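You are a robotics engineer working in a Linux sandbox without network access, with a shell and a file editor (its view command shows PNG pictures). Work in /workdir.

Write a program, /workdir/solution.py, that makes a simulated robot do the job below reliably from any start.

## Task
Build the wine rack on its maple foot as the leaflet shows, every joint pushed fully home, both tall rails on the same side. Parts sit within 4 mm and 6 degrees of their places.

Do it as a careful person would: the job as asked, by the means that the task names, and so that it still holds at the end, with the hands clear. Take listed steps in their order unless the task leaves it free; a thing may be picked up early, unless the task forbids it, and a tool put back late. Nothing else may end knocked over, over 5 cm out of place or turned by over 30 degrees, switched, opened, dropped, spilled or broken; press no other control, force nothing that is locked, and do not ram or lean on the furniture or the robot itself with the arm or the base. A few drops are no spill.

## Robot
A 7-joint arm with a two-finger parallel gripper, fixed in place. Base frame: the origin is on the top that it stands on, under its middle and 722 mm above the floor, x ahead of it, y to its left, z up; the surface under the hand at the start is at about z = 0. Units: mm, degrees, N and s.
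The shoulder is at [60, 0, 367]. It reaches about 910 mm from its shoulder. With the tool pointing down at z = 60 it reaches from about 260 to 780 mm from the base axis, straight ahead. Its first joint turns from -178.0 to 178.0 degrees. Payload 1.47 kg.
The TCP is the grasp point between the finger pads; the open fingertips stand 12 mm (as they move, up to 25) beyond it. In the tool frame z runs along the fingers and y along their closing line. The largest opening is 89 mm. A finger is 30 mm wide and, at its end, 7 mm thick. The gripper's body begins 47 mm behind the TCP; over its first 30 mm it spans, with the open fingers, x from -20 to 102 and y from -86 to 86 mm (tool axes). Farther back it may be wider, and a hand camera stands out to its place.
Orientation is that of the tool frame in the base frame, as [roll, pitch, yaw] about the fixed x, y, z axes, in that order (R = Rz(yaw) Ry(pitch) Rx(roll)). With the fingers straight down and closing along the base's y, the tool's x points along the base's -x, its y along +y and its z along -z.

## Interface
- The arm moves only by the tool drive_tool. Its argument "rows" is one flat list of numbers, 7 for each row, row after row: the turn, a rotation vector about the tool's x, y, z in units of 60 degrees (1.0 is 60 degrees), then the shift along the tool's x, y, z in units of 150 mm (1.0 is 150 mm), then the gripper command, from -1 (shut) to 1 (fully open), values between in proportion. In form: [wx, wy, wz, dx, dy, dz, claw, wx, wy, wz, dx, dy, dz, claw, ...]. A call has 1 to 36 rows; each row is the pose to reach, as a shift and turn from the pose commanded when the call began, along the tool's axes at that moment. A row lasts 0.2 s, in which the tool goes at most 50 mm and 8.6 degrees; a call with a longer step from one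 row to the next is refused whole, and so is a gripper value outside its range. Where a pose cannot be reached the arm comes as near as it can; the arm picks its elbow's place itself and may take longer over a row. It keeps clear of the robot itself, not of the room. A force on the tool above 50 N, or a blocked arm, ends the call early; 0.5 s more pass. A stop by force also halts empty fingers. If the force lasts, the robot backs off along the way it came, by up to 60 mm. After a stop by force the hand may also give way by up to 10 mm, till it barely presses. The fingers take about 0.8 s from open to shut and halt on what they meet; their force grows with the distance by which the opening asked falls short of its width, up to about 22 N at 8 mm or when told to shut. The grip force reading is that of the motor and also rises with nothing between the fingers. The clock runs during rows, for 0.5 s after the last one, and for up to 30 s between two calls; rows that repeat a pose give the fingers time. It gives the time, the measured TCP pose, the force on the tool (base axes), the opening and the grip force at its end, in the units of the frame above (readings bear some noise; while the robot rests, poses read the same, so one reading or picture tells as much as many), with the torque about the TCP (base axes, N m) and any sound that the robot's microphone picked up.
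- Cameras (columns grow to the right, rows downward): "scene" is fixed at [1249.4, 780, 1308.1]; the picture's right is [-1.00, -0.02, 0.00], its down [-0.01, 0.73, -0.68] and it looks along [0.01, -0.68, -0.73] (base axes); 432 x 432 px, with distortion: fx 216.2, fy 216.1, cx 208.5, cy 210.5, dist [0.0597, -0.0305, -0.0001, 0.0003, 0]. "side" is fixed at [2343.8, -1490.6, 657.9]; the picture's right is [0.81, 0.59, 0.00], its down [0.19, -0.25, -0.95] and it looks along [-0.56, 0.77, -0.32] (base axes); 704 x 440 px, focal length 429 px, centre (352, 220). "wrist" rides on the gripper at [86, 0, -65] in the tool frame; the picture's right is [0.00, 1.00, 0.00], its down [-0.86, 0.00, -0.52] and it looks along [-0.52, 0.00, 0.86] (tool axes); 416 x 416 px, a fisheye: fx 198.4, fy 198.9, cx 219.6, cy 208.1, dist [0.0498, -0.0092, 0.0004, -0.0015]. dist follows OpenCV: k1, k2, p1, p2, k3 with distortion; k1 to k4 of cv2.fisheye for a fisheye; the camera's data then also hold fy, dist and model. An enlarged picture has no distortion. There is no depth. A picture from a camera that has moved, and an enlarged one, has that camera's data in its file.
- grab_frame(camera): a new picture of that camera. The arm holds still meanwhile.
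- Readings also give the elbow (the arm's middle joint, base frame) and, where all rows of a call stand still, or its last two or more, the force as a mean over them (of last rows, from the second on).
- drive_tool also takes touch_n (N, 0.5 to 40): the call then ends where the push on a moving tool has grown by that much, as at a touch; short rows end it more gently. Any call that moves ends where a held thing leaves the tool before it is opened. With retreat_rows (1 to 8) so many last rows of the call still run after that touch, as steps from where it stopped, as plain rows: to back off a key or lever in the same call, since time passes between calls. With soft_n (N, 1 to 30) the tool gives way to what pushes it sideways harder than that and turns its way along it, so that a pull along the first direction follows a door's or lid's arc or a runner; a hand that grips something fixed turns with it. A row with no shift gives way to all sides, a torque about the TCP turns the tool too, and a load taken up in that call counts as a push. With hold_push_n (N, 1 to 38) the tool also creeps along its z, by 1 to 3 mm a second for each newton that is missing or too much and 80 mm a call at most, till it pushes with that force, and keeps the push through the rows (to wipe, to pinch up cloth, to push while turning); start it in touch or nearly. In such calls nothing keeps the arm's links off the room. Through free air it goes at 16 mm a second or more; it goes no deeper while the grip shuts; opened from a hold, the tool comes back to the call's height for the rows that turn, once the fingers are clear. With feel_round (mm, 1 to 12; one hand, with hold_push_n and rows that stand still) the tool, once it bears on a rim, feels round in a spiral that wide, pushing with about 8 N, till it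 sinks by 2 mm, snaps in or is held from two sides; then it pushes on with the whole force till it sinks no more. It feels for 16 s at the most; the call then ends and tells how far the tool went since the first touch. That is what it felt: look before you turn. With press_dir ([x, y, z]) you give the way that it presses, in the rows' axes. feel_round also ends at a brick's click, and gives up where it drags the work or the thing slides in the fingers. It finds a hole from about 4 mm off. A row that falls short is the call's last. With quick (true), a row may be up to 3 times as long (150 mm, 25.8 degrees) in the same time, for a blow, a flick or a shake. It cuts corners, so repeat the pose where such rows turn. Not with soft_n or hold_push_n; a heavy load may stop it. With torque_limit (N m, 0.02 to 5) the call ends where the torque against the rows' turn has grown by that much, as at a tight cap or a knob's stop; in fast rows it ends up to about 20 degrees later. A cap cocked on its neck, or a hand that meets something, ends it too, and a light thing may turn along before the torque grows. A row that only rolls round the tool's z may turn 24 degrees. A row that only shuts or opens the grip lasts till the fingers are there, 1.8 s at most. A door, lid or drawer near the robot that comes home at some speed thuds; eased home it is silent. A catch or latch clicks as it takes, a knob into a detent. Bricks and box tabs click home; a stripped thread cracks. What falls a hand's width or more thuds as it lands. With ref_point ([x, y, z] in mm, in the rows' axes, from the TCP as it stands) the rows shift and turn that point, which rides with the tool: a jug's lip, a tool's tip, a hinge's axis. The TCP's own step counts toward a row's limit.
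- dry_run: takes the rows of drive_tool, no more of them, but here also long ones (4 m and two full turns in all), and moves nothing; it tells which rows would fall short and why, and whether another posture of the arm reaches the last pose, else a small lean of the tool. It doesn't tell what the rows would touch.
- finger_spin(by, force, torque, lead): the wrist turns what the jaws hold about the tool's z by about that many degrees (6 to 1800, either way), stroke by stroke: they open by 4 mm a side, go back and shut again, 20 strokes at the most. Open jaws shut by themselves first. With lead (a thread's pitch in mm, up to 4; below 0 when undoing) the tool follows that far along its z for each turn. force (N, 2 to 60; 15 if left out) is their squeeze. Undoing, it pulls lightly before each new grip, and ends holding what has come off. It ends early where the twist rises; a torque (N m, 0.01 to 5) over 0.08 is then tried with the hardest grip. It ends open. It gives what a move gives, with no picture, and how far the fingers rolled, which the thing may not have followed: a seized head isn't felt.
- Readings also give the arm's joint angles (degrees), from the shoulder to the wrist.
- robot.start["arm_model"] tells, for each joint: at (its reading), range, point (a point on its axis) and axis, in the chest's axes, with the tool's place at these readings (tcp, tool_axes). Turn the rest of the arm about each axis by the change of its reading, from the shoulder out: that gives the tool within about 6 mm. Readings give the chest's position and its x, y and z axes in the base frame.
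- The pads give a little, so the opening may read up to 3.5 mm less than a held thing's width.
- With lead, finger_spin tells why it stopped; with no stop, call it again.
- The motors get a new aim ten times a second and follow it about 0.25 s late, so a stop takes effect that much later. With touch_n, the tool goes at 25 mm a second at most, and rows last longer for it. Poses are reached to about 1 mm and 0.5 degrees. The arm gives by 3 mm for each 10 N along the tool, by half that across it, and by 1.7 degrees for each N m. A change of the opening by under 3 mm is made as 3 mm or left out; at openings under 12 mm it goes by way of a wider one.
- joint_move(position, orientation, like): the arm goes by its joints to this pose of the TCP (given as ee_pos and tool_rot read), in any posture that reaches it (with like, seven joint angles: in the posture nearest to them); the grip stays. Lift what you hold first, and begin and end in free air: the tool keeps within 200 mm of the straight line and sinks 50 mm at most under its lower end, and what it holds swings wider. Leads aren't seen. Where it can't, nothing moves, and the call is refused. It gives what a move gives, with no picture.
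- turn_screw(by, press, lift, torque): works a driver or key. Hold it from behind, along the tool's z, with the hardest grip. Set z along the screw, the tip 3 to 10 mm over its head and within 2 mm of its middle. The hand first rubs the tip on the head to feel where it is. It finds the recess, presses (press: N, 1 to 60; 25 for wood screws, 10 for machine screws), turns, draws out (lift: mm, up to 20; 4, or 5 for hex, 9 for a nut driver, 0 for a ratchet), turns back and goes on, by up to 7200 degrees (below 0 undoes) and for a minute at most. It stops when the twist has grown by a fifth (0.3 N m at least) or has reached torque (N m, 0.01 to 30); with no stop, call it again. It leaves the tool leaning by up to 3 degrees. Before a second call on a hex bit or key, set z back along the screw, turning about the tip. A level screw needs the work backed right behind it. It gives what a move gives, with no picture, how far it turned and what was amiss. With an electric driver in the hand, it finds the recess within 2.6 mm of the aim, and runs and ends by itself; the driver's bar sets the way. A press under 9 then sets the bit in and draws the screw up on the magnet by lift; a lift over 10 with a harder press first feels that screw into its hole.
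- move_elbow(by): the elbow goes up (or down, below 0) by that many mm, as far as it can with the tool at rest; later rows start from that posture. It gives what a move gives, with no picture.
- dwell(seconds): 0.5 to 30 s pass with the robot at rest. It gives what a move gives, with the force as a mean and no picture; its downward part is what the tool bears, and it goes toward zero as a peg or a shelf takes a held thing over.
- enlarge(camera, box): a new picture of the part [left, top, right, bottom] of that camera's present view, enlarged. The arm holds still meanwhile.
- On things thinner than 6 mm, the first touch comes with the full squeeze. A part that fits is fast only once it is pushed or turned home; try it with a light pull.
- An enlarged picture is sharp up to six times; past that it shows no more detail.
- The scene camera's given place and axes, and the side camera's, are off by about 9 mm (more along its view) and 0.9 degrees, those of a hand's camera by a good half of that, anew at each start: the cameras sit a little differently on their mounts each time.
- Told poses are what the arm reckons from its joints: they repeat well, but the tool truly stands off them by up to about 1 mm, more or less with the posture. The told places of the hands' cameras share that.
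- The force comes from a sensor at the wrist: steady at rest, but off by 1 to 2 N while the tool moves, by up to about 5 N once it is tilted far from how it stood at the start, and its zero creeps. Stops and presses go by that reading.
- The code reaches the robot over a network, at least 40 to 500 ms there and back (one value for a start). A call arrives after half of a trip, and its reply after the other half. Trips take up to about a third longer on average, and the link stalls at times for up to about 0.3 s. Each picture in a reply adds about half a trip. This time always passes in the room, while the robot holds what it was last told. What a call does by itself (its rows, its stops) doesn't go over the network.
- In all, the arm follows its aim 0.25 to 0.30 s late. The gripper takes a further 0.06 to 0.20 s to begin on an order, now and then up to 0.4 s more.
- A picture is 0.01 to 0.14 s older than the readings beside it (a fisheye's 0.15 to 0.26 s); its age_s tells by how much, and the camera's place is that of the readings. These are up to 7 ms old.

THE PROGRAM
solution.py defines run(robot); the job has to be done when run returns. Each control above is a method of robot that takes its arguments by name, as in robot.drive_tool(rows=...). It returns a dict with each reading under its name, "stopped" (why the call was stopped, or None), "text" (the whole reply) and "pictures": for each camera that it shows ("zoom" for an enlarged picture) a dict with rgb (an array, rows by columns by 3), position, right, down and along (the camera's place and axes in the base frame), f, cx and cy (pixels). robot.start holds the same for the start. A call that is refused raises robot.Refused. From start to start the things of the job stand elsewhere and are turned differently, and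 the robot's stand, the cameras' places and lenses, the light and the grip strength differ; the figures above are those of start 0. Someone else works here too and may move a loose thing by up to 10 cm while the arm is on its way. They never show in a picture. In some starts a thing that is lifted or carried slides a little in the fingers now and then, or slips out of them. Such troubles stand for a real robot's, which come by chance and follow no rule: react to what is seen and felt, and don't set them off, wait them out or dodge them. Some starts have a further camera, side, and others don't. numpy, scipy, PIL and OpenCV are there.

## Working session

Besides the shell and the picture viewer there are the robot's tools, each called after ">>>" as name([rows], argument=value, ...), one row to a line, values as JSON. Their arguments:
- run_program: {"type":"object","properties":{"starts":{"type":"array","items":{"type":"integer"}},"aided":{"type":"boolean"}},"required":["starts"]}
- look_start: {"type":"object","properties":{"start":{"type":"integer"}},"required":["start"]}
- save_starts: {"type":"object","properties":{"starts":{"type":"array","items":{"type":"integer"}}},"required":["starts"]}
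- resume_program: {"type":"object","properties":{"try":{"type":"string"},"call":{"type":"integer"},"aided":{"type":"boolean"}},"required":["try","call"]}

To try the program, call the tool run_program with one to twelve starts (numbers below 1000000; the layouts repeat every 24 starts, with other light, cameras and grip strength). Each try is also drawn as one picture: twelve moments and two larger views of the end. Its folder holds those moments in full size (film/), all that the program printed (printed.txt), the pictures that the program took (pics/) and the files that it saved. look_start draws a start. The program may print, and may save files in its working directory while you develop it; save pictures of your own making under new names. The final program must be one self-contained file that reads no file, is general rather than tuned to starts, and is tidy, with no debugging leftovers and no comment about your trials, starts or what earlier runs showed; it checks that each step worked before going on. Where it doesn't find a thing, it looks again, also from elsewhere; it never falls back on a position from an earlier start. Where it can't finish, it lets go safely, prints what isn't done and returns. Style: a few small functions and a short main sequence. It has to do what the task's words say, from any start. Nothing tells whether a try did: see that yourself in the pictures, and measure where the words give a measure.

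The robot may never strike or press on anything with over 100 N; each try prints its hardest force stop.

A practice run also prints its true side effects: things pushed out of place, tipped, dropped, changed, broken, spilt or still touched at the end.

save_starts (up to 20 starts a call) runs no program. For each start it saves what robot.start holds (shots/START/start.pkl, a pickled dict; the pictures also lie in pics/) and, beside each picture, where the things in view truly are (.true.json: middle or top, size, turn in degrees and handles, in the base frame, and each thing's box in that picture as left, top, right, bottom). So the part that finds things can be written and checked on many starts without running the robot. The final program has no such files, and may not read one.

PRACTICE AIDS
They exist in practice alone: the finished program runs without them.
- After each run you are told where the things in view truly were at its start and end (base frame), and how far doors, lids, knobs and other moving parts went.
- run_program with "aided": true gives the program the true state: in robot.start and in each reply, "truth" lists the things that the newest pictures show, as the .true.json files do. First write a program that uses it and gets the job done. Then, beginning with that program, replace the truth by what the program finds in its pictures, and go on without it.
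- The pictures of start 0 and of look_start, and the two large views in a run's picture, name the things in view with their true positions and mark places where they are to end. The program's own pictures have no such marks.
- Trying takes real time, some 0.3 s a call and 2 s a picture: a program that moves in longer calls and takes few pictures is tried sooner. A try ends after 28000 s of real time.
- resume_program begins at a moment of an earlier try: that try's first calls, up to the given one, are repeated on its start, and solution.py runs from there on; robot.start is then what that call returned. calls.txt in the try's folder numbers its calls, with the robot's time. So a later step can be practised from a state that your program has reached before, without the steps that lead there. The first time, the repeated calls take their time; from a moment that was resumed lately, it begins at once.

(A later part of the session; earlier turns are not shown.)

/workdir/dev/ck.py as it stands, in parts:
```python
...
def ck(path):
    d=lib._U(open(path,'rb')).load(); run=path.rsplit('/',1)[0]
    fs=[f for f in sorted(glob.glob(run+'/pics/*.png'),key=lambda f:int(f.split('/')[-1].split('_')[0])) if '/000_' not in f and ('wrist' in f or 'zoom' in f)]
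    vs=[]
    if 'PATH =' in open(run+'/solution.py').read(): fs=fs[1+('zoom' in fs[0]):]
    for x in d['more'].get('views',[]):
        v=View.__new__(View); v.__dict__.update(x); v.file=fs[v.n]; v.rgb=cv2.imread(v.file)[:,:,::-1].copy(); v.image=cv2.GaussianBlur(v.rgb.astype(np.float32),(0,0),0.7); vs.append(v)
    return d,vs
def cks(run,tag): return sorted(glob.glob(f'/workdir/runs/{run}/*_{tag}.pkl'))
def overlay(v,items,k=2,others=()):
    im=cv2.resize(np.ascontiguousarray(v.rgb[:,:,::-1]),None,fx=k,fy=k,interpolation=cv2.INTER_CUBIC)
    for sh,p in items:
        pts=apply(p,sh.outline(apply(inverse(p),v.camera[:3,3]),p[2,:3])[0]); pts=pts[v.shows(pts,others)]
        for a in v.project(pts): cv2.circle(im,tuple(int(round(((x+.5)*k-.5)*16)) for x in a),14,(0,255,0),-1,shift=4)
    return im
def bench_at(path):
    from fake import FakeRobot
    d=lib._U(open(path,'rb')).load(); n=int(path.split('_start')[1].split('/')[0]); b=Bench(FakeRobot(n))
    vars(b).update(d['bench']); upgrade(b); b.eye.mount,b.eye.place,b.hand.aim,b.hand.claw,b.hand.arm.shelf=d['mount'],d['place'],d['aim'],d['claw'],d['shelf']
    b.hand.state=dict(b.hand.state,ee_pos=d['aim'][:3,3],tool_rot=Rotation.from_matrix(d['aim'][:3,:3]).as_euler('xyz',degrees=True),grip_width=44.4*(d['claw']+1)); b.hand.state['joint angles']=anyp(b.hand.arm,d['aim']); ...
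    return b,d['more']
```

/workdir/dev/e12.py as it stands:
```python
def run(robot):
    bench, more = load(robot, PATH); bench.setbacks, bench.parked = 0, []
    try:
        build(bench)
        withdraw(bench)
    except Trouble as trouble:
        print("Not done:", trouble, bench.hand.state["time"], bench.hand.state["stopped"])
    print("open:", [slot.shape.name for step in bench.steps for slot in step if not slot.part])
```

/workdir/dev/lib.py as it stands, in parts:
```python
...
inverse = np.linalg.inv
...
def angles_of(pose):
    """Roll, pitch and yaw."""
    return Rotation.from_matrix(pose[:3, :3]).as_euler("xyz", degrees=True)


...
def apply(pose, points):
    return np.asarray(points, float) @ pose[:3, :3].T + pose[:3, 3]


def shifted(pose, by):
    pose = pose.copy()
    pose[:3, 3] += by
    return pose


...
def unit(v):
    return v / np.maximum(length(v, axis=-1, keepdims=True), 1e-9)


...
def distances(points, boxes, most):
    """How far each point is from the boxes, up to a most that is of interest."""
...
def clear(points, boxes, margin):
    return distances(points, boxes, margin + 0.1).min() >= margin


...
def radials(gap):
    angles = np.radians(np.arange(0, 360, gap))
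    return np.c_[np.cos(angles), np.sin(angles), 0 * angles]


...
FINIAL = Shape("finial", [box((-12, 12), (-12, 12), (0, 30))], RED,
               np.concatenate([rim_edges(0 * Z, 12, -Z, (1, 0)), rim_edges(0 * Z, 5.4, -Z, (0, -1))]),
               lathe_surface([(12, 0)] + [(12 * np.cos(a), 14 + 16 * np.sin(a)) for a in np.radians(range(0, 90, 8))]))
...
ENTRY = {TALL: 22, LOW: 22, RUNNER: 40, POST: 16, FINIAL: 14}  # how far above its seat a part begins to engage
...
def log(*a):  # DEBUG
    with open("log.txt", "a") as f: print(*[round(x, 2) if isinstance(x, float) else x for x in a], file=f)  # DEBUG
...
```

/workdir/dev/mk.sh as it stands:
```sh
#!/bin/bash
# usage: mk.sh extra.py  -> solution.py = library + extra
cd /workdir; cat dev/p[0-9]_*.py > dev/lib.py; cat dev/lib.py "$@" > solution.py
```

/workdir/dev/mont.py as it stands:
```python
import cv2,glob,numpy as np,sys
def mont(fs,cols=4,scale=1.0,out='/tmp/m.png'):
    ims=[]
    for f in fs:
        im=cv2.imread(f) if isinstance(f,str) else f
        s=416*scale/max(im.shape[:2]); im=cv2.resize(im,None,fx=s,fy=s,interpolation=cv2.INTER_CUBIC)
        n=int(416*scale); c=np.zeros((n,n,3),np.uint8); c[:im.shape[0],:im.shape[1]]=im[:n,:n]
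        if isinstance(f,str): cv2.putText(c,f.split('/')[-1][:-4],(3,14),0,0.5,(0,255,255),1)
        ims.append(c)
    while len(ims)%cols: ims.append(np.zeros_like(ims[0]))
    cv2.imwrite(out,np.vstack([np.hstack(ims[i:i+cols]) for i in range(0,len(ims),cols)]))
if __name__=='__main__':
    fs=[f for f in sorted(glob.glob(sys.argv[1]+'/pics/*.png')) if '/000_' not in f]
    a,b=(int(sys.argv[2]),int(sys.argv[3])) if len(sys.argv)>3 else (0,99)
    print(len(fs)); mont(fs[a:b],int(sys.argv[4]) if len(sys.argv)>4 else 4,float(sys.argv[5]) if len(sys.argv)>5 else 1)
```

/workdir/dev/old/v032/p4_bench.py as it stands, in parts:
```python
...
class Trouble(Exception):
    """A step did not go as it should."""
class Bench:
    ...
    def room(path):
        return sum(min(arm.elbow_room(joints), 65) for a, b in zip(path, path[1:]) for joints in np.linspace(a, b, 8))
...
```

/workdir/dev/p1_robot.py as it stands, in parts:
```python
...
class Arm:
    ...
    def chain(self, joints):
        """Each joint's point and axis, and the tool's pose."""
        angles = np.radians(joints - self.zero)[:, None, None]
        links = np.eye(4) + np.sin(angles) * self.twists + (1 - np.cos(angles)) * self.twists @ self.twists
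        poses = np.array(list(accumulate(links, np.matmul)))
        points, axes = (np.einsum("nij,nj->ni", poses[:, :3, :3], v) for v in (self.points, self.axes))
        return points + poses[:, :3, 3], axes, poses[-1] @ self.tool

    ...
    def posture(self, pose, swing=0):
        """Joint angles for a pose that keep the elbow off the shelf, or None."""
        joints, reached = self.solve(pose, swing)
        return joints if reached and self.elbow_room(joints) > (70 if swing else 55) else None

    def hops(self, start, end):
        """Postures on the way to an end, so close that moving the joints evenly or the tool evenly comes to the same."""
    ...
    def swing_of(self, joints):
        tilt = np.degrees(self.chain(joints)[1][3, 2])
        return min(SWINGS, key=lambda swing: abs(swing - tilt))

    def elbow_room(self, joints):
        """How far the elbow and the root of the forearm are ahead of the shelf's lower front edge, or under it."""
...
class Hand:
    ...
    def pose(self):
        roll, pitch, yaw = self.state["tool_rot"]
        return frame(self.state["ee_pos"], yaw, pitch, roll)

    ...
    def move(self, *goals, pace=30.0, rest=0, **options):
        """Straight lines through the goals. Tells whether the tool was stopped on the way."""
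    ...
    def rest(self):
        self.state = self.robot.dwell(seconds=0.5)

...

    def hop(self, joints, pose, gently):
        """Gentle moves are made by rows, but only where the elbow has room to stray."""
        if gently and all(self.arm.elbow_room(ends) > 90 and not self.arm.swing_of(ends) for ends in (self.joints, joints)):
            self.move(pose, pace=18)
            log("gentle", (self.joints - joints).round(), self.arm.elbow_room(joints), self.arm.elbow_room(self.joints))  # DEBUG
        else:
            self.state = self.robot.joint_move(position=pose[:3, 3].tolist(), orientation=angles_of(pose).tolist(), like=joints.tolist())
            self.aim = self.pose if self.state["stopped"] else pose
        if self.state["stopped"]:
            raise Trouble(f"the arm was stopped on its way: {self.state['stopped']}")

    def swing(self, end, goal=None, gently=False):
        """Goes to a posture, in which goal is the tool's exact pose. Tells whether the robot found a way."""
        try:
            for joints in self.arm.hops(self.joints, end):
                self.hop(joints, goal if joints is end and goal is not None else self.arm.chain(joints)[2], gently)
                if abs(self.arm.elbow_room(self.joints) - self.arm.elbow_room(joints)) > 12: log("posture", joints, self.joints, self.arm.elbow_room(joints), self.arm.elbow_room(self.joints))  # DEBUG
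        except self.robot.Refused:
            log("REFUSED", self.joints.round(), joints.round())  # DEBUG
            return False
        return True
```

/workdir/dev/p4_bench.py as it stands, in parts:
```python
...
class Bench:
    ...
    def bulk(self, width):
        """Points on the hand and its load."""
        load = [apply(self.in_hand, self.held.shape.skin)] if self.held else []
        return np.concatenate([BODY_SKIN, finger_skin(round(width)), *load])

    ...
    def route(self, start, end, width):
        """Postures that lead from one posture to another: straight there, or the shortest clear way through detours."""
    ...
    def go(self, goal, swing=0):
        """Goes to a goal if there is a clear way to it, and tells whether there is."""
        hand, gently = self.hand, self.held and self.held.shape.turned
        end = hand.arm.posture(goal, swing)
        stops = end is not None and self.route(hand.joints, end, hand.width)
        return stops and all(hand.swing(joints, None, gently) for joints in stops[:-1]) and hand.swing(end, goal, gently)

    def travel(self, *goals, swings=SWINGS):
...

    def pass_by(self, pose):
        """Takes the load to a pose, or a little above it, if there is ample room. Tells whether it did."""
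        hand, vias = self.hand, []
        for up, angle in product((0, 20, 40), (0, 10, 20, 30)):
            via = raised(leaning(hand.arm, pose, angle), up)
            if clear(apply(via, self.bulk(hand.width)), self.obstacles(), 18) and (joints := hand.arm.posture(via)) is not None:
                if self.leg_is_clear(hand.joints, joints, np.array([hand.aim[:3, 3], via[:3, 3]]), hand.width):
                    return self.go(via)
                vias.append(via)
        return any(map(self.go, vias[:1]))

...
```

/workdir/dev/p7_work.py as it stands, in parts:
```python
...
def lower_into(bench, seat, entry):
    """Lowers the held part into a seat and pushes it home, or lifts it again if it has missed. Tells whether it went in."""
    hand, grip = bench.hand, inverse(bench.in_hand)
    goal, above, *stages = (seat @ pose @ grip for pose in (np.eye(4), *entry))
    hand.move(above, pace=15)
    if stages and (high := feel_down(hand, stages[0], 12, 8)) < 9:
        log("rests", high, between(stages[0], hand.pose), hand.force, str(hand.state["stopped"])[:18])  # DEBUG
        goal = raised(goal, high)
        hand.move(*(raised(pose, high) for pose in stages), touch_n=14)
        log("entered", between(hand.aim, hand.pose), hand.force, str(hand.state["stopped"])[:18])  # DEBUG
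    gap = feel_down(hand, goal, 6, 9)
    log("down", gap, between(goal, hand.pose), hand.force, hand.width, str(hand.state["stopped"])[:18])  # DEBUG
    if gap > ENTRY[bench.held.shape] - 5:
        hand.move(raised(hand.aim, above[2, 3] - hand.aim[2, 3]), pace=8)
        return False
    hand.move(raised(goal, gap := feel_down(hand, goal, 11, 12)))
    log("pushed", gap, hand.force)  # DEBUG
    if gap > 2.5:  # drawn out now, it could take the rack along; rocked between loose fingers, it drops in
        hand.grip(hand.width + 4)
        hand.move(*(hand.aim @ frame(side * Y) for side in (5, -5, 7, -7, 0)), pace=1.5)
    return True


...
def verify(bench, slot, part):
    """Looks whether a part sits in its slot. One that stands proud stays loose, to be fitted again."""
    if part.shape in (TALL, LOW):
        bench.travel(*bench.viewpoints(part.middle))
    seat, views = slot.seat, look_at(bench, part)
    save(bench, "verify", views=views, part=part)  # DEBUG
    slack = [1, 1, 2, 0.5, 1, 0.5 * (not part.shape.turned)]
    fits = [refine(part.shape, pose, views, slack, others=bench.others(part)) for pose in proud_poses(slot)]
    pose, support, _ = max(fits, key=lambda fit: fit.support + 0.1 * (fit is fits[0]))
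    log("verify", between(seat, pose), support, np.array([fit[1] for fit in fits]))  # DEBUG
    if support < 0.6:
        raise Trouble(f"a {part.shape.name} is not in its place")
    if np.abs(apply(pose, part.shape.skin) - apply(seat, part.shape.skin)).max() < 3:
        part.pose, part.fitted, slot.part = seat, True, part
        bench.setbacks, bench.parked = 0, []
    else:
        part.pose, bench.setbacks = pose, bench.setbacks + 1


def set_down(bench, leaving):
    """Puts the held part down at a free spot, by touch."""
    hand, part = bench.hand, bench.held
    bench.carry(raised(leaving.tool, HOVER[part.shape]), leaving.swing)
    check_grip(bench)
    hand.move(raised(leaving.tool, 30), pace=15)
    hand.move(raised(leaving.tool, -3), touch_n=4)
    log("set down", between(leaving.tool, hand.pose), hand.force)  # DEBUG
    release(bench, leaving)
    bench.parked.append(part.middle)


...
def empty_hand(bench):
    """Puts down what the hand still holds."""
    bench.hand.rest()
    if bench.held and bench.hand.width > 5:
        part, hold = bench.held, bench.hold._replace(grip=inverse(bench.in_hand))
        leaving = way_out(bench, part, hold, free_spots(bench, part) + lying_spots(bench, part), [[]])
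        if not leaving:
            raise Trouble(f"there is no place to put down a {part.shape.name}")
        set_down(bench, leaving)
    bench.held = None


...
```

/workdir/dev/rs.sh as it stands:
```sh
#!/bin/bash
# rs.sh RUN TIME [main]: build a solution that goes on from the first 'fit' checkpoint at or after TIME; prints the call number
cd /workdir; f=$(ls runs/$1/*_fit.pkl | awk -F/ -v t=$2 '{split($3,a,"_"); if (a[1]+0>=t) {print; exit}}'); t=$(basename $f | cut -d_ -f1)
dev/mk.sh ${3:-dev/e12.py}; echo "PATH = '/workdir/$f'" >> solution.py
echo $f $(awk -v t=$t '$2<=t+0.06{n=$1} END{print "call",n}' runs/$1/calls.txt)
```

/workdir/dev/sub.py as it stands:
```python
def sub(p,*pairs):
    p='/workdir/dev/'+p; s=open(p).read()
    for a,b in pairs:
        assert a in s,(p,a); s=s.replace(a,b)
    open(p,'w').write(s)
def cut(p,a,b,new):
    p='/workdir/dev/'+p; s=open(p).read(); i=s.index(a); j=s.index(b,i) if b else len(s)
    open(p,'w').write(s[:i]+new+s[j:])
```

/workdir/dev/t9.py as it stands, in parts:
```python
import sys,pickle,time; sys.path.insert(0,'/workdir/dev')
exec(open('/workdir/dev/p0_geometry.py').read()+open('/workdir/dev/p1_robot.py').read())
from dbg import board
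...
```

View /workdir/runs/075_start2404/film.png

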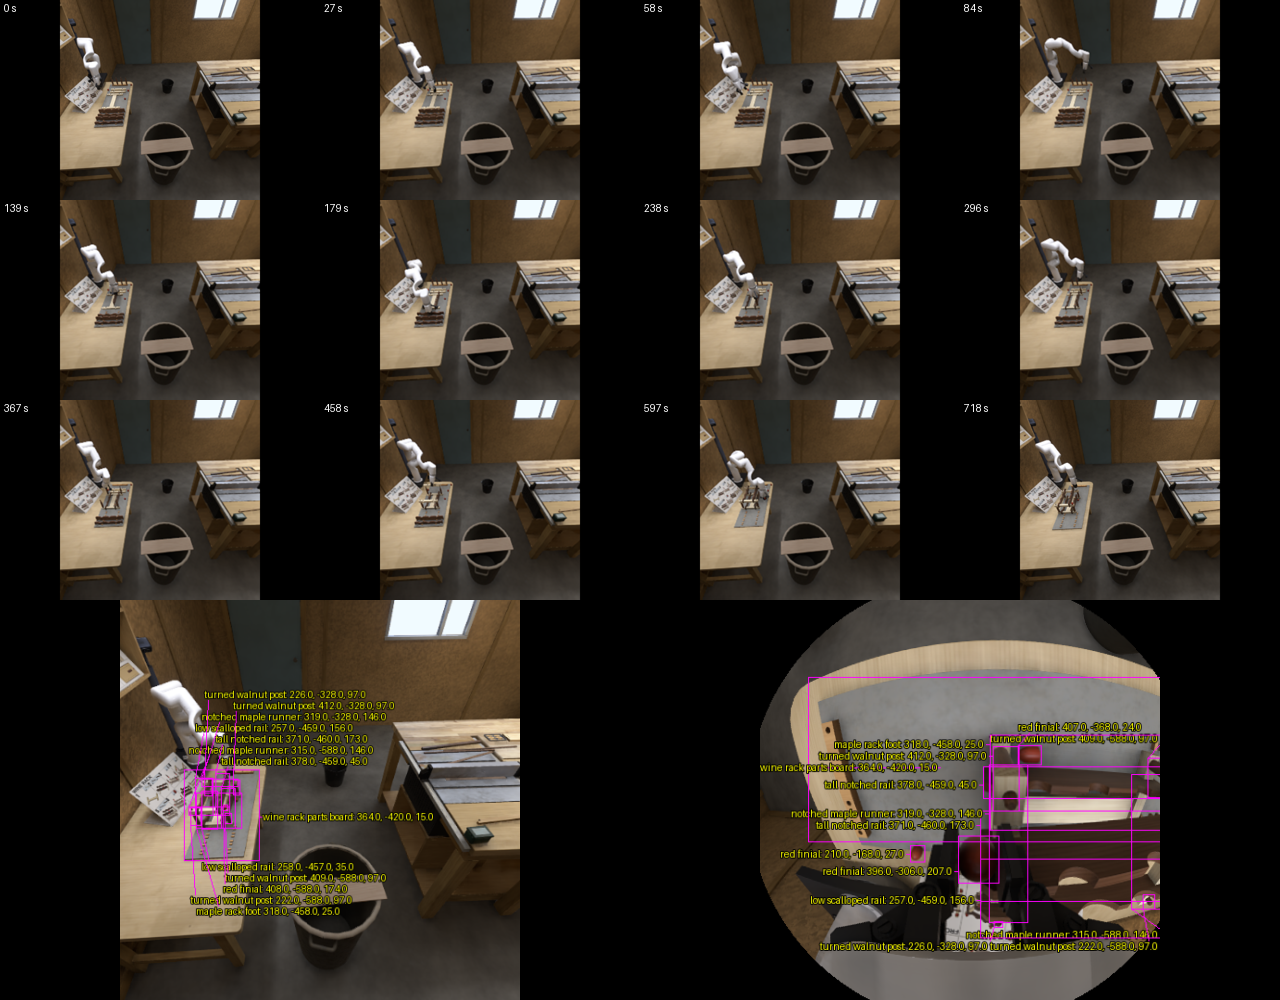

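```bash
cd /workdir/runs; sed -n '/===== finial/,$p' 075_start2412/log.txt | sed 's/  */ /g' | grep -v "^gentle\|swarm\|^ fit" | cut -c1-170 | head -70
```

```text
===== finial [-109. 229. 15.] True [ -0.62 0. -31.15 0. -20. -0. ] 40 55 0 40 55 0 532.8
inspect finial [-1.41 -0.77 -0.68 -0.03 0.03 0. ] 0.94
gripped 23.2 28.4 [0.1 0. 0.4]
lifted 23.2 [ 0.1 -0.4 -0.5] 25.89 26.0 552.0
in hand [-0.25 0.42 0.87 -0.01 0. -0. ] 0.97 [-0.05 0.42 1.03 -0.01 0.39 0. ] 0.97 23.2
support runner [ 0.85 -0.08 -0.06 0. 0.01 0.04] 0.94
down -0.16 [ 0.36 0.61 0.04 0.07 -0. -0.06] [ 0.3 -0.4 0.9] 23.2 stopped in row 1: 
pushed -0.26 [ 0.4 -1. 0.3]
verify [-0.17 0.28 -0.03 -0.03 0.16 0. ] 0.96 [0.96 0.25 0.16 0.11 0.06]
===== finial [-29. 323. 16.] True [ -0.42 0. -29.73 -0. -10. -0. ] 28 55 0 28 55 0 572.6
inspect finial [ -5.27 18.97 10.97 52.3 78.14 -52.19] 0.14
TROUBLE 585.2 [-19. 322. 85.] a finial is not where it was
rack [-0.86 0.09 -0.44 0.08 -0.06 0.11] 0.87
leaflet [-160. -60. -12. 0. -27. -0.] 415.0 192
seen finial [-86.98 292.87 0.67 0.07 0.22 0.23] [259.06 -46.76 12.67] 0.93
seen finial [-130.37 289.07 -0.91 0.02 0.14 0.23] [215.65 -50.39 11.09] 0.82
seen finial [-43.72 237.27 1.49 -0.02 0.36 0.23] [ 302.09 -102.55 13.49] 0.96
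===== finial [-44. 237. 16.] True [ -0.4 -0.11 -29.73 1.31 -9.94 14.96] 40 55 0 28 55 0 631.6
inspect finial [-0.69 -0.03 -1.52 -0.06 0.14 0. ] 0.95
gripped 23.6 28.3 [ 0.1 0. -0.3]
lifted 23.6 [-0.1 -0.2 -0.3] 26.09 26.0 654.3
in hand [-0.4 0.73 0.29 -0. 0. 0. ] 0.97 [-0.7 0.72 0.17 0. 0.57 -0. ] 0.97 23.6
support runner [-1.32 0.71 0.22 -0. -0.01 -0.04] 0.93
down 0.0 [ 0.85 0.2 -0.15 -0. -0. -0.02] [ 0. -0.8 1.2] 23.6 stopped in row 1: 
pushed -1.9 [ 0.9 -0.8 0.7]
verify [-0.36 0.22 0.41 -0.1 0.21 0. ] 0.94 [0.94 0.94 0.24 0.21 0.31]
===== finial [-87. 293. 16.] True [ -0.6 -0.16 -31.15 2.62 -19.89 14.85] 40 55 0 30 55 0 671.0
inspect finial [-0.21 -0.08 -0.94 0.04 0.06 -0. ] 0.96
gripped 23.2 27.8 [-0.1 -0.1 0. ]
lifted 23.2 [ 0.4 -0.1 0. ] 25.82 26.0 686.7
in hand [-0.41 1.03 0.88 -0. -0. 0. ] 0.84 [-0.06 0.9 1.19 -0. 0.07 0. ] 0.89 23.2
support runner [ 1.35 -1.26 -0.19 0. 0. -0.1 ] 0.93
down -0.11 [ 0.48 0.58 -0.05 -0.18 -0.1 0.06] [-0.1 -0.1 1.1] 23.2 stopped in row 1: 
pushed -0.91 [ 0.2 -0.6 0.2]
verify [ 0.5 0.77 -0.3 -0.04 0.1 0. ] 0.95 [0.95 0.36 0.26 0.32 0.25]
===== finial [-130. 289. 14.] True [ -0.6 -0.16 -31.15 2.62 -19.89 14.85] 40 55 -42 30 55 -28 706.3
inspect finial [-0.7 0.34 0.19 0.03 -0. 0. ] 0.94
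gripped 23.6 27.9 [ 0. -0.1 0.1]
lifted 23.6 [-0.2 0.3 -0.1] 25.97 26.0 733.8
posture [-18.03 10.06 0.07 136.9 0.77 77.36 -4.07] [ 28.5 14.6 -46.6 136.7 8.9 78.2 -12.7] 130.77 142.95
in hand [ 0. 0.23 0.5 -0. -0. -0. ] 0.94 [ 0.36 0.22 0.67 -0. -0.05 -0. ] 0.94 23.6
support runner [-0.14 0.4 -0.03 -0. 0. 0.13] 0.87
down 8.85 [-1.77 0.45 -8.77 -0.24 0.3 -0.1 ] [ 1.6 -1.3 0.7] 23.2 stopped in row 1: 
pushed 3.65 [ 2.7 -1.3 0. ]
verify [ 0.27 1.09 2.34 -0.11 -0.01 0. ] 0.77 [0.77 0.46 0.35 0.25 0.29]
```

```bash
cd /workdir/dev; export OMP_NUM_THREADS=1 OPENBLAS_NUM_THREADS=1; cat > t46.py <<'EOF'
from ck import *
ims=[]
for tag,k in (('measure',-1),('verify',-1),('verify',-2)):
    f=cks(sys.argv[1],tag)[k]; b,m=bench_at(f); d,vs=ck(f); part=m['part']
    for v in vs: ims.append(overlay(v,[(part.shape,part.pose)],k=1))
mont(ims,4,1,'/tmp/a.png')
EOF
python -W ignore t46.py 075_start2412; cd ../runs; python - <<'EOF'
import glob,re,numpy as np
rows={}
for f in sorted(glob.glob('0[67]*_start*/log.txt')):
    if int(f[:3])<65: continue
    kind=None; hist=[]
    for l in open(f):
        if l.startswith('====='): kind=l.split('[')[0][6:].strip(); hist=[]
        w=l.split()
        if w[0] in('down','pushed'): hist.append(w[0][0]+w[1])
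        if w[0]=='verify' and kind:
            m=re.match(r'verify \[(.*?)\] (\S+)',l); v=np.array(m.group(1).split(),float)
            rows.setdefault(kind,[]).append((float(m.group(2)),f[:14],v,hist))
for k,r in rows.items():
    s=np.array([x[0] for x in r]); print(k,len(r),np.percentile(s,[0,2,5,10,50]))
    for x in r:
        if x[0]<0.8 or len(x[3])>2 or (x[3] and float(x[3][0][1:])>3): print('   ',x[1],x[0],x[2][:3],x[3])
EOF
```

```text
tall rail 57 [0.93 0.93 0.93 0.94 0.96]
low rail 66 [0.49  0.779 0.815 0.845 0.94 ]
    065_start13/lo 0.93 [0.4  0.02 0.09] ['d15.17', 'd1.99', 'p1.89']
    065_start17/lo 0.98 [-0.41  0.57  0.51] ['d7.6', 'd6.82', 'd-2.02', 'p-1.72']
    065_start18/lo 0.96 [-0.08  0.24  0.2 ] ['d7.34', 'd0.11', 'p0.11']
    065_start20/lo 0.97 [0.09 0.15 0.02] ['d5.82', 'd-3.38', 'p-3.38']
    070_start2402/ 0.96 [-0.14  0.74  0.25] ['d7.21', 'd6.37', 'd-2.27', 'p-2.37']
    070_start2407/ 0.96 [-0.01 -0.01  0.49] ['d3.66', 'd0.14', 'p0.14']
    070_start2410/ 0.86 [-0.12  0.85 -0.23] ['d6.68', 'd-1.42', 'p-3.72']
    070_start2422/ 0.98 [0.01 0.48 0.71] ['d3.6', 'd0.17', 'p-0.63']
    074_start2410/ 0.88 [-0.61 -1.61  0.29] ['d3.09', 'p3.09']
    074_start2410/ 0.95 [-0.78 -0.69 -0.53] ['d6.46', 'p6.66']
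    074_start2410/ 0.9 [-0.86 -1.37  0.3 ] ['d6.75', 'p6.55']
    074_start2410/ 0.49 [-1.23 -0.07  6.94] ['d12.36', 'p12.36']
    075_start2406/ 0.77 [ 0.47 -0.87 -0.29] ['d1.21', 'p1.21']
post 117 [0.79   0.8432 0.868  0.89   0.92  ]
    065_start18/lo 0.92 [-0.04  0.09  0.9 ] ['d2.44', 'd17.86', 'd16.96', 'd1.26', 'p1.16']
    070_start2410/ 0.93 [0.14 0.16 0.32] ['d16.48', 'd0.89', 'p0.49']
    075_start2411/ 0.79 [-0.32 -0.5   0.91] ['d0.62', 'p0.02']
runner 52 [0.89   0.9002 0.91   0.91   0.94  ]
    075_start2401/ 0.91 [-0.17  0.24 -0.05] ['d38.86', 'd-0.69', 'p-0.69']
finial 97 [0.77   0.9076 0.92   0.93   0.95  ]
    070_start2417/ 0.95 [-0.03  0.5  -0.05] ['d11.74', 'd-0.78', 'p-2.08']
    075_start2404/ 0.94 [-0.02  0.37 -0.04] ['d12.15', 'd-0.5', 'p-2.4']
    075_start2409/ 0.94 [-0.18 -0.2  -0.31] ['d11.89', 'd0.42', 'p0.22']
    075_start2412/ 0.77 [0.27 1.09 2.34] ['d8.85', 'p3.65']
```

View /tmp/a.png

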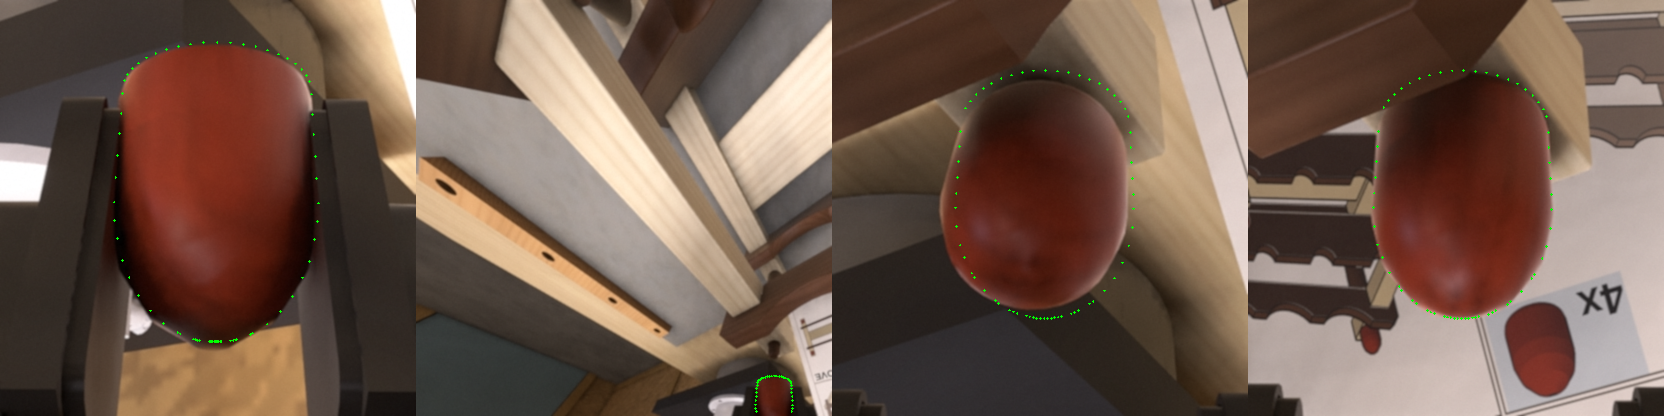

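```bash
cd /workdir/runs; python - <<'EOF'
import glob,re,numpy as np
dev=[]
for f in sorted(glob.glob('07[05]_start*/log.txt')):
    for l in open(f):
        if l.startswith('gentle'):
            v=np.array(re.search(r'\[(.*?)\]',l).group(1).split(),float); dev.append(np.abs(v).max())
            if dev[-1]>20: print(f[:14],v)
        if l.startswith('posture'): print('   ',f[:14],re.sub(r' +',' ',l.strip())[:130])
print(len(dev),np.percentile(dev,[50,75,90,95,99]))
EOF
```

```text
    070_start2400/ posture [-141.2 -26.36 53.69 138.2 25.31 61.76 89.35] [-137.6 -24.1 50.7 138.2 22.6 60.8 91.5] 69.61 56.16
    070_start2400/ posture [-141.2 -26.36 53.69 129.2 25.31 70.76 89.35] [-137.1 -24. 50.7 129.4 22.7 69.7 91.7] 69.61 55.55
070_start2407/ [ 23.   4. -23.  -0.   5.   1.  -5.]
    070_start2407/ posture [ 41.41 10.85 -21.08 139.18 10.09 79.81 -3.9 ] [ 64.8 14.6 -44.5 138.7 14.7 81.3 -8.8] 108.96 120.98
    070_start2408/ posture [-137.47 -26.33 50.79 131.33 24.67 69.74 75.09] [-133.5 -24.4 47.7 131.5 22.4 68.8 77. ] 67.33 55.01
070_start2408/ [ 22.   3. -23.   1.  11.  -6.  -8.]
070_start2408/ [ 14.   2. -24.   2.  17. -10.  -5.]
    070_start2408/ posture [ 11.97 11.66 -31.53 168.92 11.61 29.12 -32.55] [ 31.2 15.9 -46.2 168.1 25.1 31.5 -42.1] 135.11 153.04
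070_start2410/ [ 14.   2. -22.   1.  15.  -5.  -8.]
070_start2410/ [ 37.   2. -36.   0.   8.  -0.  -6.]
070_start2410/ [ 37.   0. -37.  -0.   1.   0.  -1.]
070_start2410/ [ 39.   4. -41.   0.  12.  -1.  -9.]
    070_start2410/ posture [-29.36 12.25 -0.17 117.34 -11.86 61.73 142.11] [ 9.5 15.9 -41.6 117.7 -0.3 60.6 133.3] 119.98 135.25
070_start2410/ [  5.   0. -10.  -1. -22.  -0.  17.]
070_start2410/ [ 24.   1. -23.  -0.   5.   0.  -4.]
070_start2410/ [ 25.   0. -25.   0.   2.  -0.  -2.]
070_start2410/ [ 24.   0. -24.  -0.   0.  -0.  -0.]
070_start2410/ [ 32.   2. -34.   0.   9.  -1.  -7.]
070_start2410/ [  5.   0. -10.  -1. -21.   0.  17.]
070_start2410/ [-12.   0.   7.  -1. -24.   1.  18.]
070_start2410/ [ 30.   6. -39.  -3. -40.  -4.  39.]
070_start2417/ [ 21.   3. -21.   1.  10.  -6.  -7.]
070_start2417/ [ 30.   6. -34.   2.  16. -10. -12.]
    070_start2423/ posture [-48.89 73.16 -1.6 41.5 -32.99 84.17 56.97] [-40.9 73.4 -21.7 44.6 -14.1 79.7 51.5] 343.83 330.2
    070_start2423/ posture [-35.47 80.53 -2. 31.3 -70.87 96.35 94.05] [-31.8 79.6 -15.3 34.1 -58.4 92.2 93.7] 410.08 393.07
    075_start2401/ posture [ 78.35 45.96 -97.21 112.27 31.12 98.47 -47.8 ] [ 79.4 42.9 -96.4 112.8 29.2 96.8 -45.6] 180.58 167.13
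    075_start2403/ posture [ 57.92 45.86 -84.2 104.81 28.47 96.19 -52.96] [ 57.6 42.2 -81.8 105.2 25.8 94.5 -50.6] 206.2 190.32
    075_start2403/ posture [ 77.05 46.56 -98.6 112.17 24.67 106.94 -52.17] [ 77.9 43.5 -97.7 112.5 22.9 105.6 -49.9] 187.63 174.17
075_start2404/ [  3.  -0.  -8.   1. -22.   0.  19.]
075_start2404/ [ -3.  -1.  -7.   3. -47.  -1.  39.]
    075_start2404/ posture [ -8.19 23.82 1.42 146.15 43.86 -6.77 -50.15] [-10.7 22.8 -5.4 149.4 -3.2 -7.4 -11. ] 221.36 199.8
075_start2404/ [ -51.    3.   31.   10. -107.  -14.   84.]
    075_start2404/ posture [-12.47 14.04 0.44 151. 86.92 6.36 -97.39] [-63.8 17.5 31.9 160.6 -20.2 -7.2 -13.1] 162.09 116.41
075_start2404/ [-16.   1.   6.   0. -41.  -0.  31.]
    075_start2404/ posture [-35.42 8.75 15.9 158.97 21.86 -1.24 -41.56] [-51. 9.6 22. 159.2 -19. -1.6 -10.3] 117.96 100.11
075_start2404/ [-106.   10.   90.    6.  -76.   -6.   58.]
    075_start2404/ posture [ -7.04 -0.01 -0.1 157.34 63.91 4.72 -70.03] [-113.3 9.8 90.2 163.2 -12.3 -1.6 -12.3] 98.81 73.53
    075_start2406/ posture [ 61.51 36.07 -72.58 114.09 17.69 101.14 -42.47] [ 59.7 33. -69.7 114.4 15.7 100.1 -40.1] 173.93 161.54
    075_start2406/ posture [ 77.32 46.61 -99.02 112.59 24.84 107.03 -52.47] [ 78.4 43.6 -98.4 112.9 23.1 105.6 -50.1] 186.26 172.48
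075_start2409/ [ 23.   3. -20.  -0.  10.   0.  -7.]
    075_start2409/ posture [-10.64 11.92 -19.16 159.66 -1.94 43.07 -13.28] [ 12.5 15.3 -39.4 159.4 8. 43.3 -20.6] 120.58 139.51
075_start2412/ [ 21.   4. -20.  -0.   7.   3.  -6.]
075_start2412/ [ 47.   5. -47.  -0.   8.   1.  -9.]
    075_start2412/ posture [-18.03 10.06 0.07 136.9 0.77 77.36 -4.07] [ 28.5 14.6 -46.6 136.7 8.9 78.2 -12.7] 130.77 142.95
075_start2412/ [ 50.   1. -49.   0.   6.   0.  -4.]
075_start2416/ [ 11.   2. -21.   2.  17.  -6.  -6.]
075_start2422/ [ 39.   3. -36.   1.  12.  -4. -10.]
    075_start2422/ posture [-43.16 14.96 -0.39 149.65 -28.5 57.78 156.38] [ -4.5 18.3 -36.6 150.8 -16.1 53.5 146.2] 101.42 132.2
    075_start2422/ posture [-39.02 77.57 -1.9 32.44 -67.6 87.6 110.41] [-36. 76.9 -12.7 34.3 -57.4 84.3 109.6] 388.25 374.44
075_start2422/ [-25.   1.  28.   0.  -2.  -1.   3.]
075_start2422/ [-26.   1.  29.   1.  -5.  -3.   7.]
    075_start2422/ posture [ 16.26 39.44 -77.48 120.45 40.74 98.98 -112.18] [ 14.4 35.3 -74.4 120.7 38.3 96.6 -109.6] 199.5 181.87
    075_start2422/ posture [ 40.74 49.55 -112.51 129.14 51.06 94.81 -106.01] [ 42.4 47. -112.9 129.5 49.6 92.7 -104.8] 187.59 173.88
    075_start2422/ posture [ 27.23 45.35 -96.98 110.79 49.88 104.3 -93.87] [ 27.8 41.6 -95.3 111.1 47.5 101.7 -91.9] 202.14 186.24
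    075_start2422/ posture [ 19.46 37.18 -83.41 110.94 39.49 97.6 -66.48] [ 18.5 33.6 -80.9 111.3 37.1 95.6 -64.2] 180.98 166.18
295 [ 4.    9.   20.6  25.9  47.18]
```

```bash
cd /workdir/dev; python - <<'EOF'
from sub import *
cut('p1_robot.py', '    def hop(self', None, '''    def hop(self, joints, pose, gently):
        """Gentle moves are made by rows, but only where the elbow has room to stray and the wrist is well bent."""
        arm, ends = self.arm, (self.joints, joints)
        if gently and all(arm.elbow_room(end) > 90 and not arm.swing_of(end) and end[5] > 20 for end in ends):
            self.move(pose, pace=18)
            log("gentle", (self.joints - joints).round(), self.arm.elbow_room(joints), self.arm.elbow_room(self.joints))  # DEBUG
        else:
            self.state = self.robot.joint_move(position=pose[:3, 3].tolist(), orientation=angles_of(pose).tolist(), like=joints.tolist())
            self.aim = self.pose if self.state["stopped"] else pose
        if self.state["stopped"]:
            raise Trouble(f"the arm was stopped on its way: {self.state['stopped']}")

    def swing(self, end, goal=None, gently=False):
        """Goes to a posture, in which goal is the tool's exact pose. Tells whether it did so without straying on the way."""
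        for joints in self.arm.hops(self.joints, end):
            last = joints is end and goal is not None
            try:
                self.hop(joints, goal if last else self.arm.chain(joints)[2], gently)
            except self.robot.Refused:
                log("REFUSED", self.joints.round(), joints.round())  # DEBUG
                return False
            if not last and np.abs(self.joints - joints).max() > 20:
                log("strayed", gently, self.joints.round(), joints.round())  # DEBUG
                return False
        return True


''') if False else None
s=open('p1_robot.py').read(); i=s.index('    def hop(self, joints, pose')
s=s[:i]+'''    def hop(self, joints, pose, gently):
        """Gentle moves are made by rows, but only where the elbow has room to stray and the wrist is well bent."""
        arm, ends = self.arm, (self.joints, joints)
        if gently and all(arm.elbow_room(end) > 90 and not arm.swing_of(end) and end[5] > 20 for end in ends):
            self.move(pose, pace=18)
            log("gentle", (self.joints - joints).round(), self.arm.elbow_room(joints), self.arm.elbow_room(self.joints))  # DEBUG
        else:
            self.state = self.robot.joint_move(position=pose[:3, 3].tolist(), orientation=angles_of(pose).tolist(), like=joints.tolist())
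            self.aim = self.pose if self.state["stopped"] else pose
        if self.state["stopped"]:
            raise Trouble(f"the arm was stopped on its way: {self.state['stopped']}")

    def swing(self, end, goal=None, gently=False):
        """Goes to a posture, in which goal is the tool's exact pose. Tells whether it got there without straying."""
        for joints in self.arm.hops(self.joints, end):
            last = joints is end and goal is not None
            try:
                self.hop(joints, goal if last else self.arm.chain(joints)[2], gently)
            except self.robot.Refused:
                log("REFUSED", self.joints.round(), joints.round())  # DEBUG
                return False
            if not last and np.abs(self.joints - joints).max() > 20:
                log("strayed", gently, self.joints.round(), joints.round())  # DEBUG
                return False
        return True


'''
open('p1_robot.py','w').write(s)
sub('p4_bench.py', ('''        """Goes to a goal if there is a clear way to it, and tells whether there is."""
        hand, gently = self.hand, self.held and self.held.shape.turned
        end = hand.arm.posture(goal, swing)
        stops = end is not None and self.route(hand.joints, end, hand.width)
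        return stops and all(hand.swing(joints, None, gently) for joints in stops[:-1]) and hand.swing(end, goal, gently)
''','''        """Goes to a goal if there is a clear way to it, and tells whether it did. Where the arm strays, it plans anew."""
        hand, end, rolls = self.hand, self.hand.arm.posture(goal, swing), self.held and self.held.shape.turned
        for gently in (rolls, rolls, False, False):
            if end is None or not (stops := self.route(hand.joints, end, hand.width)):
                break
            if all(hand.swing(joints, goal if joints is end else None, gently) for joints in stops):
                return True
        return False
'''),
('''    def pass_by(self, pose):''','''    def back_away(self):
        """Takes the hand out of a tight place by touch, the way that leaves it the most room."""
        hand, obstacles = self.hand, self.obstacles()
        points, ways = apply(hand.pose, self.bulk(hand.width)), [Z, -hand.pose[:3, 2], *unit(radials(45) + Z)]
        if not clear(points, obstacles, 2):
            way = max(ways, key=lambda way: sum(distances(points + far * way, obstacles, 20).sum() for far in (10, 25, 40, 60)))
            log("back away", way)  # DEBUG
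            hand.move(shifted(hand.aim, 60 * way), touch_n=8)

    def pass_by(self, pose):'''))
sub('p7_work.py', ('''    hand, grip = bench.hand, inverse(bench.in_hand)
    goal, above''','''    hand, shape, grip = bench.hand, bench.held.shape, inverse(bench.in_hand)
    goal, above'''),
('''    if gap > ENTRY[bench.held.shape] - 5:''','''    if gap > (4 if shape.turned else ENTRY[shape] - 5):'''),
('''    if gap > 2.5:  # drawn''','''    if gap > 2.5 and not shape.turned:  # drawn'''),
('''    if np.abs(apply(pose, part.shape.skin) - apply(seat, part.shape.skin)).max() < 3:''',
 '''    offset = np.abs(apply(pose, part.shape.skin) - apply(seat, part.shape.skin)).max()
    if offset < 3 and (support > 0.84 or part.shape is not FINIAL):'''),
('''    """Puts down what the hand still holds."""
    bench.hand.rest()
    if bench.held and bench.hand.width > 5:
''','''    """Gets the hand clear, and puts down what it still holds."""
    bench.hand.rest()
    bench.held = bench.held if bench.hand.width > 5 else None
    bench.back_away()
    if bench.held:
'''),
('''        set_down(bench, leaving)
    bench.held = None
''','''        set_down(bench, leaving)
'''))
EOF
grep -c strayed ../runs/*/log.txt | grep -v ":0" | head -2; ./rs.sh 075_start2404 660
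```

```text
runs/075_start2404/0663.0_fit.pkl call 433
```

>>> resume_program(try="075_start2404", call=433)

```text
start 2404: the program ran to its end; ended at 827 s after 105 calls; force stops 0; side effects: none; picture: runs/076_start2404/film.png
truly, at the start (base frame, mm): tall notched rail middle [375.0, -585.0, 45.0], turned 180.0 degrees; low scalloped rail middle [375.0, -641.0, 35.0], turned 180.0 degrees; notched maple runner middle [375.0, -200.0, 25.0], turned 90.0 degrees; tall notched rail middle [375.0, -697.0, 45.0], turned 180.0 degrees; low scalloped rail middle [375.0, -753.0, 35.0], turned 180.0 degrees; notched maple runner middle [375.0, -143.0, 25.0], turned 90.0 degrees; turned walnut post middle [480.0, -22.0, 89.0], turned 90.0 degrees; red finial middle [496.0, -352.0, 27.0], turned -47.0 degrees; turned walnut post middle [410.0, -22.0, 89.0], turned 90.0 degrees; red finial middle [547.0, -11.0, 15.0], turned 22.0 degrees; turned walnut post middle [340.0, -22.0, 89.0], turned 90.0 degrees; red finial middle [518.0, -171.0, 27.0], turned -25.0 degrees; turned walnut post middle [270.0, -22.0, 89.0], turned 90.0 degrees; red finial middle [220.0, -142.0, 27.0], turned 41.0 degrees; maple rack foot middle [345.0, -390.0, 25.0], turned 90.0 degrees; wine rack leaflet middle [4.0, -347.0, 133.0], turned 78.0 degrees
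truly, at the end (base frame, mm): tall notched rail middle [404.0, -388.0, 45.0], turned 90.0 degrees; low scalloped rail middle [284.0, -388.0, 35.0], turned 90.0 degrees; notched maple runner middle [345.0, -518.0, 146.0], turned 90.0 degrees; tall notched rail middle [405.0, -388.0, 166.0], turned -90.0 degrees; low scalloped rail middle [285.0, -388.0, 156.0], turned -90.0 degrees; notched maple runner middle [345.0, -258.0, 146.0], turned 90.0 degrees; turned walnut post middle [438.0, -517.0, 97.0], turned 31.0 degrees; red finial middle [438.0, -517.0, 174.0], turned -17.0 degrees; turned walnut post middle [437.0, -258.0, 97.0], turned 60.0 degrees; red finial middle [252.0, -518.0, 174.0], turned 22.0 degrees; turned walnut post middle [252.0, -518.0, 97.0], turned 13.0 degrees; red finial middle [438.0, -258.0, 174.0], turned -29.0 degrees; turned walnut post middle [252.0, -258.0, 97.0], turned 46.0 degrees; red finial middle [252.0, -258.0, 174.0], turned 41.0 degrees; maple rack foot middle [344.0, -388.0, 25.0], turned 90.0 degrees; wine rack parts board middle [375.0, -390.0, 15.0], turned 90.0 degrees
open: []
```

```bash
cd /workdir/dev; grep "strayed\|back away\|REFUSED" ../runs/076_start2404/log.txt; ./rs.sh 069_start4 634; grep -n "TROUBLE" ../runs/069_start4/log.txt | cut -c1-120 | head; cat t36.py; python -W ignore t36.py 069_start4 634 | head -30
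```

```text
strayed True [-35.  13.  -3. 112.   5.  93. -10.] [  4.  18. -46. 112.  13.  95. -19.]
runs/069_start4/0634.9_fit.pkl call 345
69:TROUBLE 286.2 [ 95. 146. 189.] CHAOS post [ 95. 146. 189.]
93:TROUBLE 375.5 [ 81. 193. 222.] CHAOS post [ 81. 193. 222.]
122:TROUBLE 475.1 [ 51. 190. 223.] CHAOS post [ 51. 190. 223.]
from ck import *
import sys
run,t=sys.argv[1],float(sys.argv[2])
p=[f for f in cks(run,'fit') if float(f.split('/')[-1].split('_')[0])>=t][0]
b,_=bench_at(p)
print(p)
for q in b.parts: print(q.shape.name,q.fitted,q.upright,between(b.site,q.pose).round(1), apply(inverse(b.site),q.middle).round(0))
# top view drawing
im=np.full((900,1100,3),255,np.uint8)
def px(P): L=apply(inverse(b.site),P); return np.c_[550-L[:,1]*1.15,450-L[:,0]*1.15].astype(np.int32)
def draw(boxes,c):
    for m,h in boxes:
        P=apply(m,np.array(list(product((-1,1),repeat=3)))*h); cv2.polylines(im,[cv2.convexHull(px(P))],True,c,1)
draw(b.eye.fixtures,(150,150,150))
for q in b.parts: draw(q.boxes,(0,0,255) if not q.fitted else (0,0,0))
cv2.circle(im,tuple(map(int,px(b.hand.arm.shoulder[None])[0])),5,(255,0,0),-1)
cv2.imwrite('/tmp/a.png',im)
/workdir/runs/069_start4/0634.9_fit.pkl
foot True True [-0.4  0.8 -0.4  0.   0.   0.3] [-0.  1. 13.]
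post True True [  93.  -129.    10.     0.     0.     0.2] [  93. -129.   85.]
tall rail True True [59.6  0.8  0.1  0.   0.  90. ] [60.  1. 33.]
low rail True True [-60.4   0.6   0.4   0.    0.   90.1] [-60.   1.  24.]
finial False True [-125.7  248.3    0.2    0.1    0.4    0.2] [-126.  248.   15.]
finial False True [150.9  37.7   0.9  -0.1  -0.2   0.2] [151.  38.  16.]
finial False True [172.4 219.2   0.1   0.   -0.1   0.2] [172. 219.  15.]
runner False True [ 29.4 246.9  -0.6  -0.   -0.1  -0.1] [ 29. 247.  12.]
runner False True [ 29.6 191.3  -0.4  -0.1  -0.1   0.5] [ 30. 191.  13.]
tall rail False True [  30.7 -307.6   -0.4   -0.1   -0.     0. ] [  31. -308.   33.]
post True True [ -92.7 -129.7    9.6    0.     0.     0.2] [ -93. -130.   85.]
finial False True [200.5 379.4 -14.    0.2   0.2   0.2] [201. 379.   1.]
low rail False True [  30.8 -363.1   -1.8    0.2    0.1   -0.1] [  31. -363.   22.]
post True True [ 92.2 131.1   9.9   0.    0.    0.2] [ 92. 131.  85.]
post False False [101.  171.   14.2   4.6 -92.1   4.4] [ 26. 164.  11.]
```

>>> resume_program(try="069_start4", call=345)

```text
start 4: the program ran to its end; ended at 1610 s after 434 calls; force stops 0; side effects: none; picture: runs/077_start4/film.png
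truly, at the start (base frame, mm): tall notched rail middle [375.0, -585.0, 45.0], turned 180.0 degrees; low scalloped rail middle [375.0, -641.0, 35.0], turned 180.0 degrees; notched maple runner middle [375.0, -200.0, 25.0], turned 90.0 degrees; tall notched rail middle [375.0, -697.0, 45.0], turned 180.0 degrees; low scalloped rail middle [375.0, -753.0, 35.0], turned 180.0 degrees; notched maple runner middle [375.0, -143.0, 25.0], turned 90.0 degrees; turned walnut post middle [480.0, -22.0, 89.0], turned 90.0 degrees; red finial middle [496.0, -352.0, 27.0], turned -47.0 degrees; turned walnut post middle [410.0, -22.0, 89.0], turned 90.0 degrees; red finial middle [547.0, -11.0, 15.0], turned 22.0 degrees; turned walnut post middle [340.0, -22.0, 89.0], turned 90.0 degrees; red finial middle [518.0, -171.0, 27.0], turned -25.0 degrees; turned walnut post middle [270.0, -22.0, 89.0], turned 90.0 degrees; red finial middle [220.0, -142.0, 27.0], turned 41.0 degrees
truly, at the end (base frame, mm): tall notched rail middle [405.0, -389.0, 45.0], turned 90.0 degrees; low scalloped rail middle [284.0, -389.0, 35.0], turned 90.0 degrees; notched maple runner middle [375.0, -199.0, 25.0], turned 90.0 degrees; tall notched rail middle [375.0, -697.0, 45.0], turned 180.0 degrees; low scalloped rail middle [375.0, -753.0, 35.0], turned 180.0 degrees; notched maple runner middle [376.0, -68.0, 25.0], turned 90.0 degrees; turned walnut post middle [438.0, -519.0, 97.0], turned 30.0 degrees; red finial middle [496.0, -352.0, 27.0], turned -47.0 degrees; turned walnut post middle [372.0, -227.0, 23.0], turned -90.0 degrees; red finial middle [547.0, -11.0, 15.0], turned 22.0 degrees; turned walnut post middle [437.0, -258.0, 97.0], turned 137.0 degrees; red finial middle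 [467.0, -138.0, 27.0], turned -30.0 degrees; turned walnut post middle [252.0, -519.0, 97.0], turned 15.0 degrees; red finial middle [220.0, -142.0, 27.0], turned 41.0 degrees; maple rack foot middle [344.0, -389.0, 25.0], turned 90.0 degrees; wine rack parts board middle [375.0, -390.0, 15.0], turned 90.0 degrees
Trying again: no post is to be had
Trying again: no post is to be had
Trying again: no post is to be had
Trying again: no post is to be had
Trying again: no post is to be had
Trying again: no post is to be had
Trying again: no post is to be had
Trying again: no post is to be had
Trying again: no post is to be had
Trying again: no post is to be had
Trying again: no post is to be had
Trying again: no post is to be had
open: ['post']
```

```bash
cd /workdir/dev; grep -v "^seen\|^swarm\|^  fit\|^gentle\|^rack\|^leaflet" ../runs/077_start4/log.txt | sed 's/  */ /g' | cut -c1-150 | head -30; python -W ignore t36.py 077_start4 800 | grep "post False\|runner"
```

```text
----- runner [ 29. 247. 12.] True [ 0. 0. -28.5 -0. 0. 0. ] 40 55 0 28 55 0 678.8
inspect runner [-0.12 0.35 0.15 0.03 0.22 0.01] 0.95
gripped 24.0 27.9 [-0.3 0. 0.4]
lifted 24.0 [ 0.1 -0.2 -1. ] 25.52 26.0 723.0
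set down [ 0.11 0.15 0.8 0. -0.1 0.02] [-0.4 -0.5 -0.3]
inspect runner [-0.58 0.12 0.27 -0.01 0.15 -0.18] 0.95
----- finial [172. 219. 15.] True [ -0. 0. -27.5 -0. -0. 15. ] 40 55 0 40 55 0 735.3
inspect finial [-1.12 0.52 -0.7 -0.02 0.12 0. ] 0.95
gripped 23.6 28.1 [ 0.3 -0.1 0. ]
lifted 23.6 [ 0.5 -0.2 -0.1] 26.25 26.0 757.7
set down [ 0.69 -0.28 1.1 -0. -0.1 -0.1 ] [-0.8 -0.1 -0.2]
inspect finial [-0.08 -0.06 -0.02 -0.06 0.01 0. ] 0.93
TROUBLE 771.5 [120. 253. 81.] no post is to be had
TROUBLE 832.7 [ 15. 280. 221.] no post is to be had
TROUBLE 906.0 [ 10. 390. 221.] no post is to be had
TROUBLE 980.5 [ 11. 391. 221.] no post is to be had
TROUBLE 1060.8 [ 15. 281. 221.] no post is to be had
TROUBLE 1140.5 [ 15. 281. 221.] no post is to be had
TROUBLE 1212.0 [ 15. 282. 221.] no post is to be had
TROUBLE 1288.6 [ 16. 282. 221.] no post is to be had
TROUBLE 1356.9 [ 15. 281. 221.] no post is to be had
TROUBLE 1424.0 [ 15. 282. 221.] no post is to be had
TROUBLE 1496.5 [ 16. 280. 221.] no post is to be had
TROUBLE 1571.1 [ 16. 282. 221.] no post is to be had
runner False True [ 29.7 322.8  -1.7   0.    0.2  -0.2] [ 30. 323.  11.]
runner False True [ 29.4 190.8  -0.7  -0.1   0.1   0.5] [ 29. 191.  12.]
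post False False [100.9 170.8  16.1   4.6 -92.8   4.3] [ 26. 163.  12.]
```

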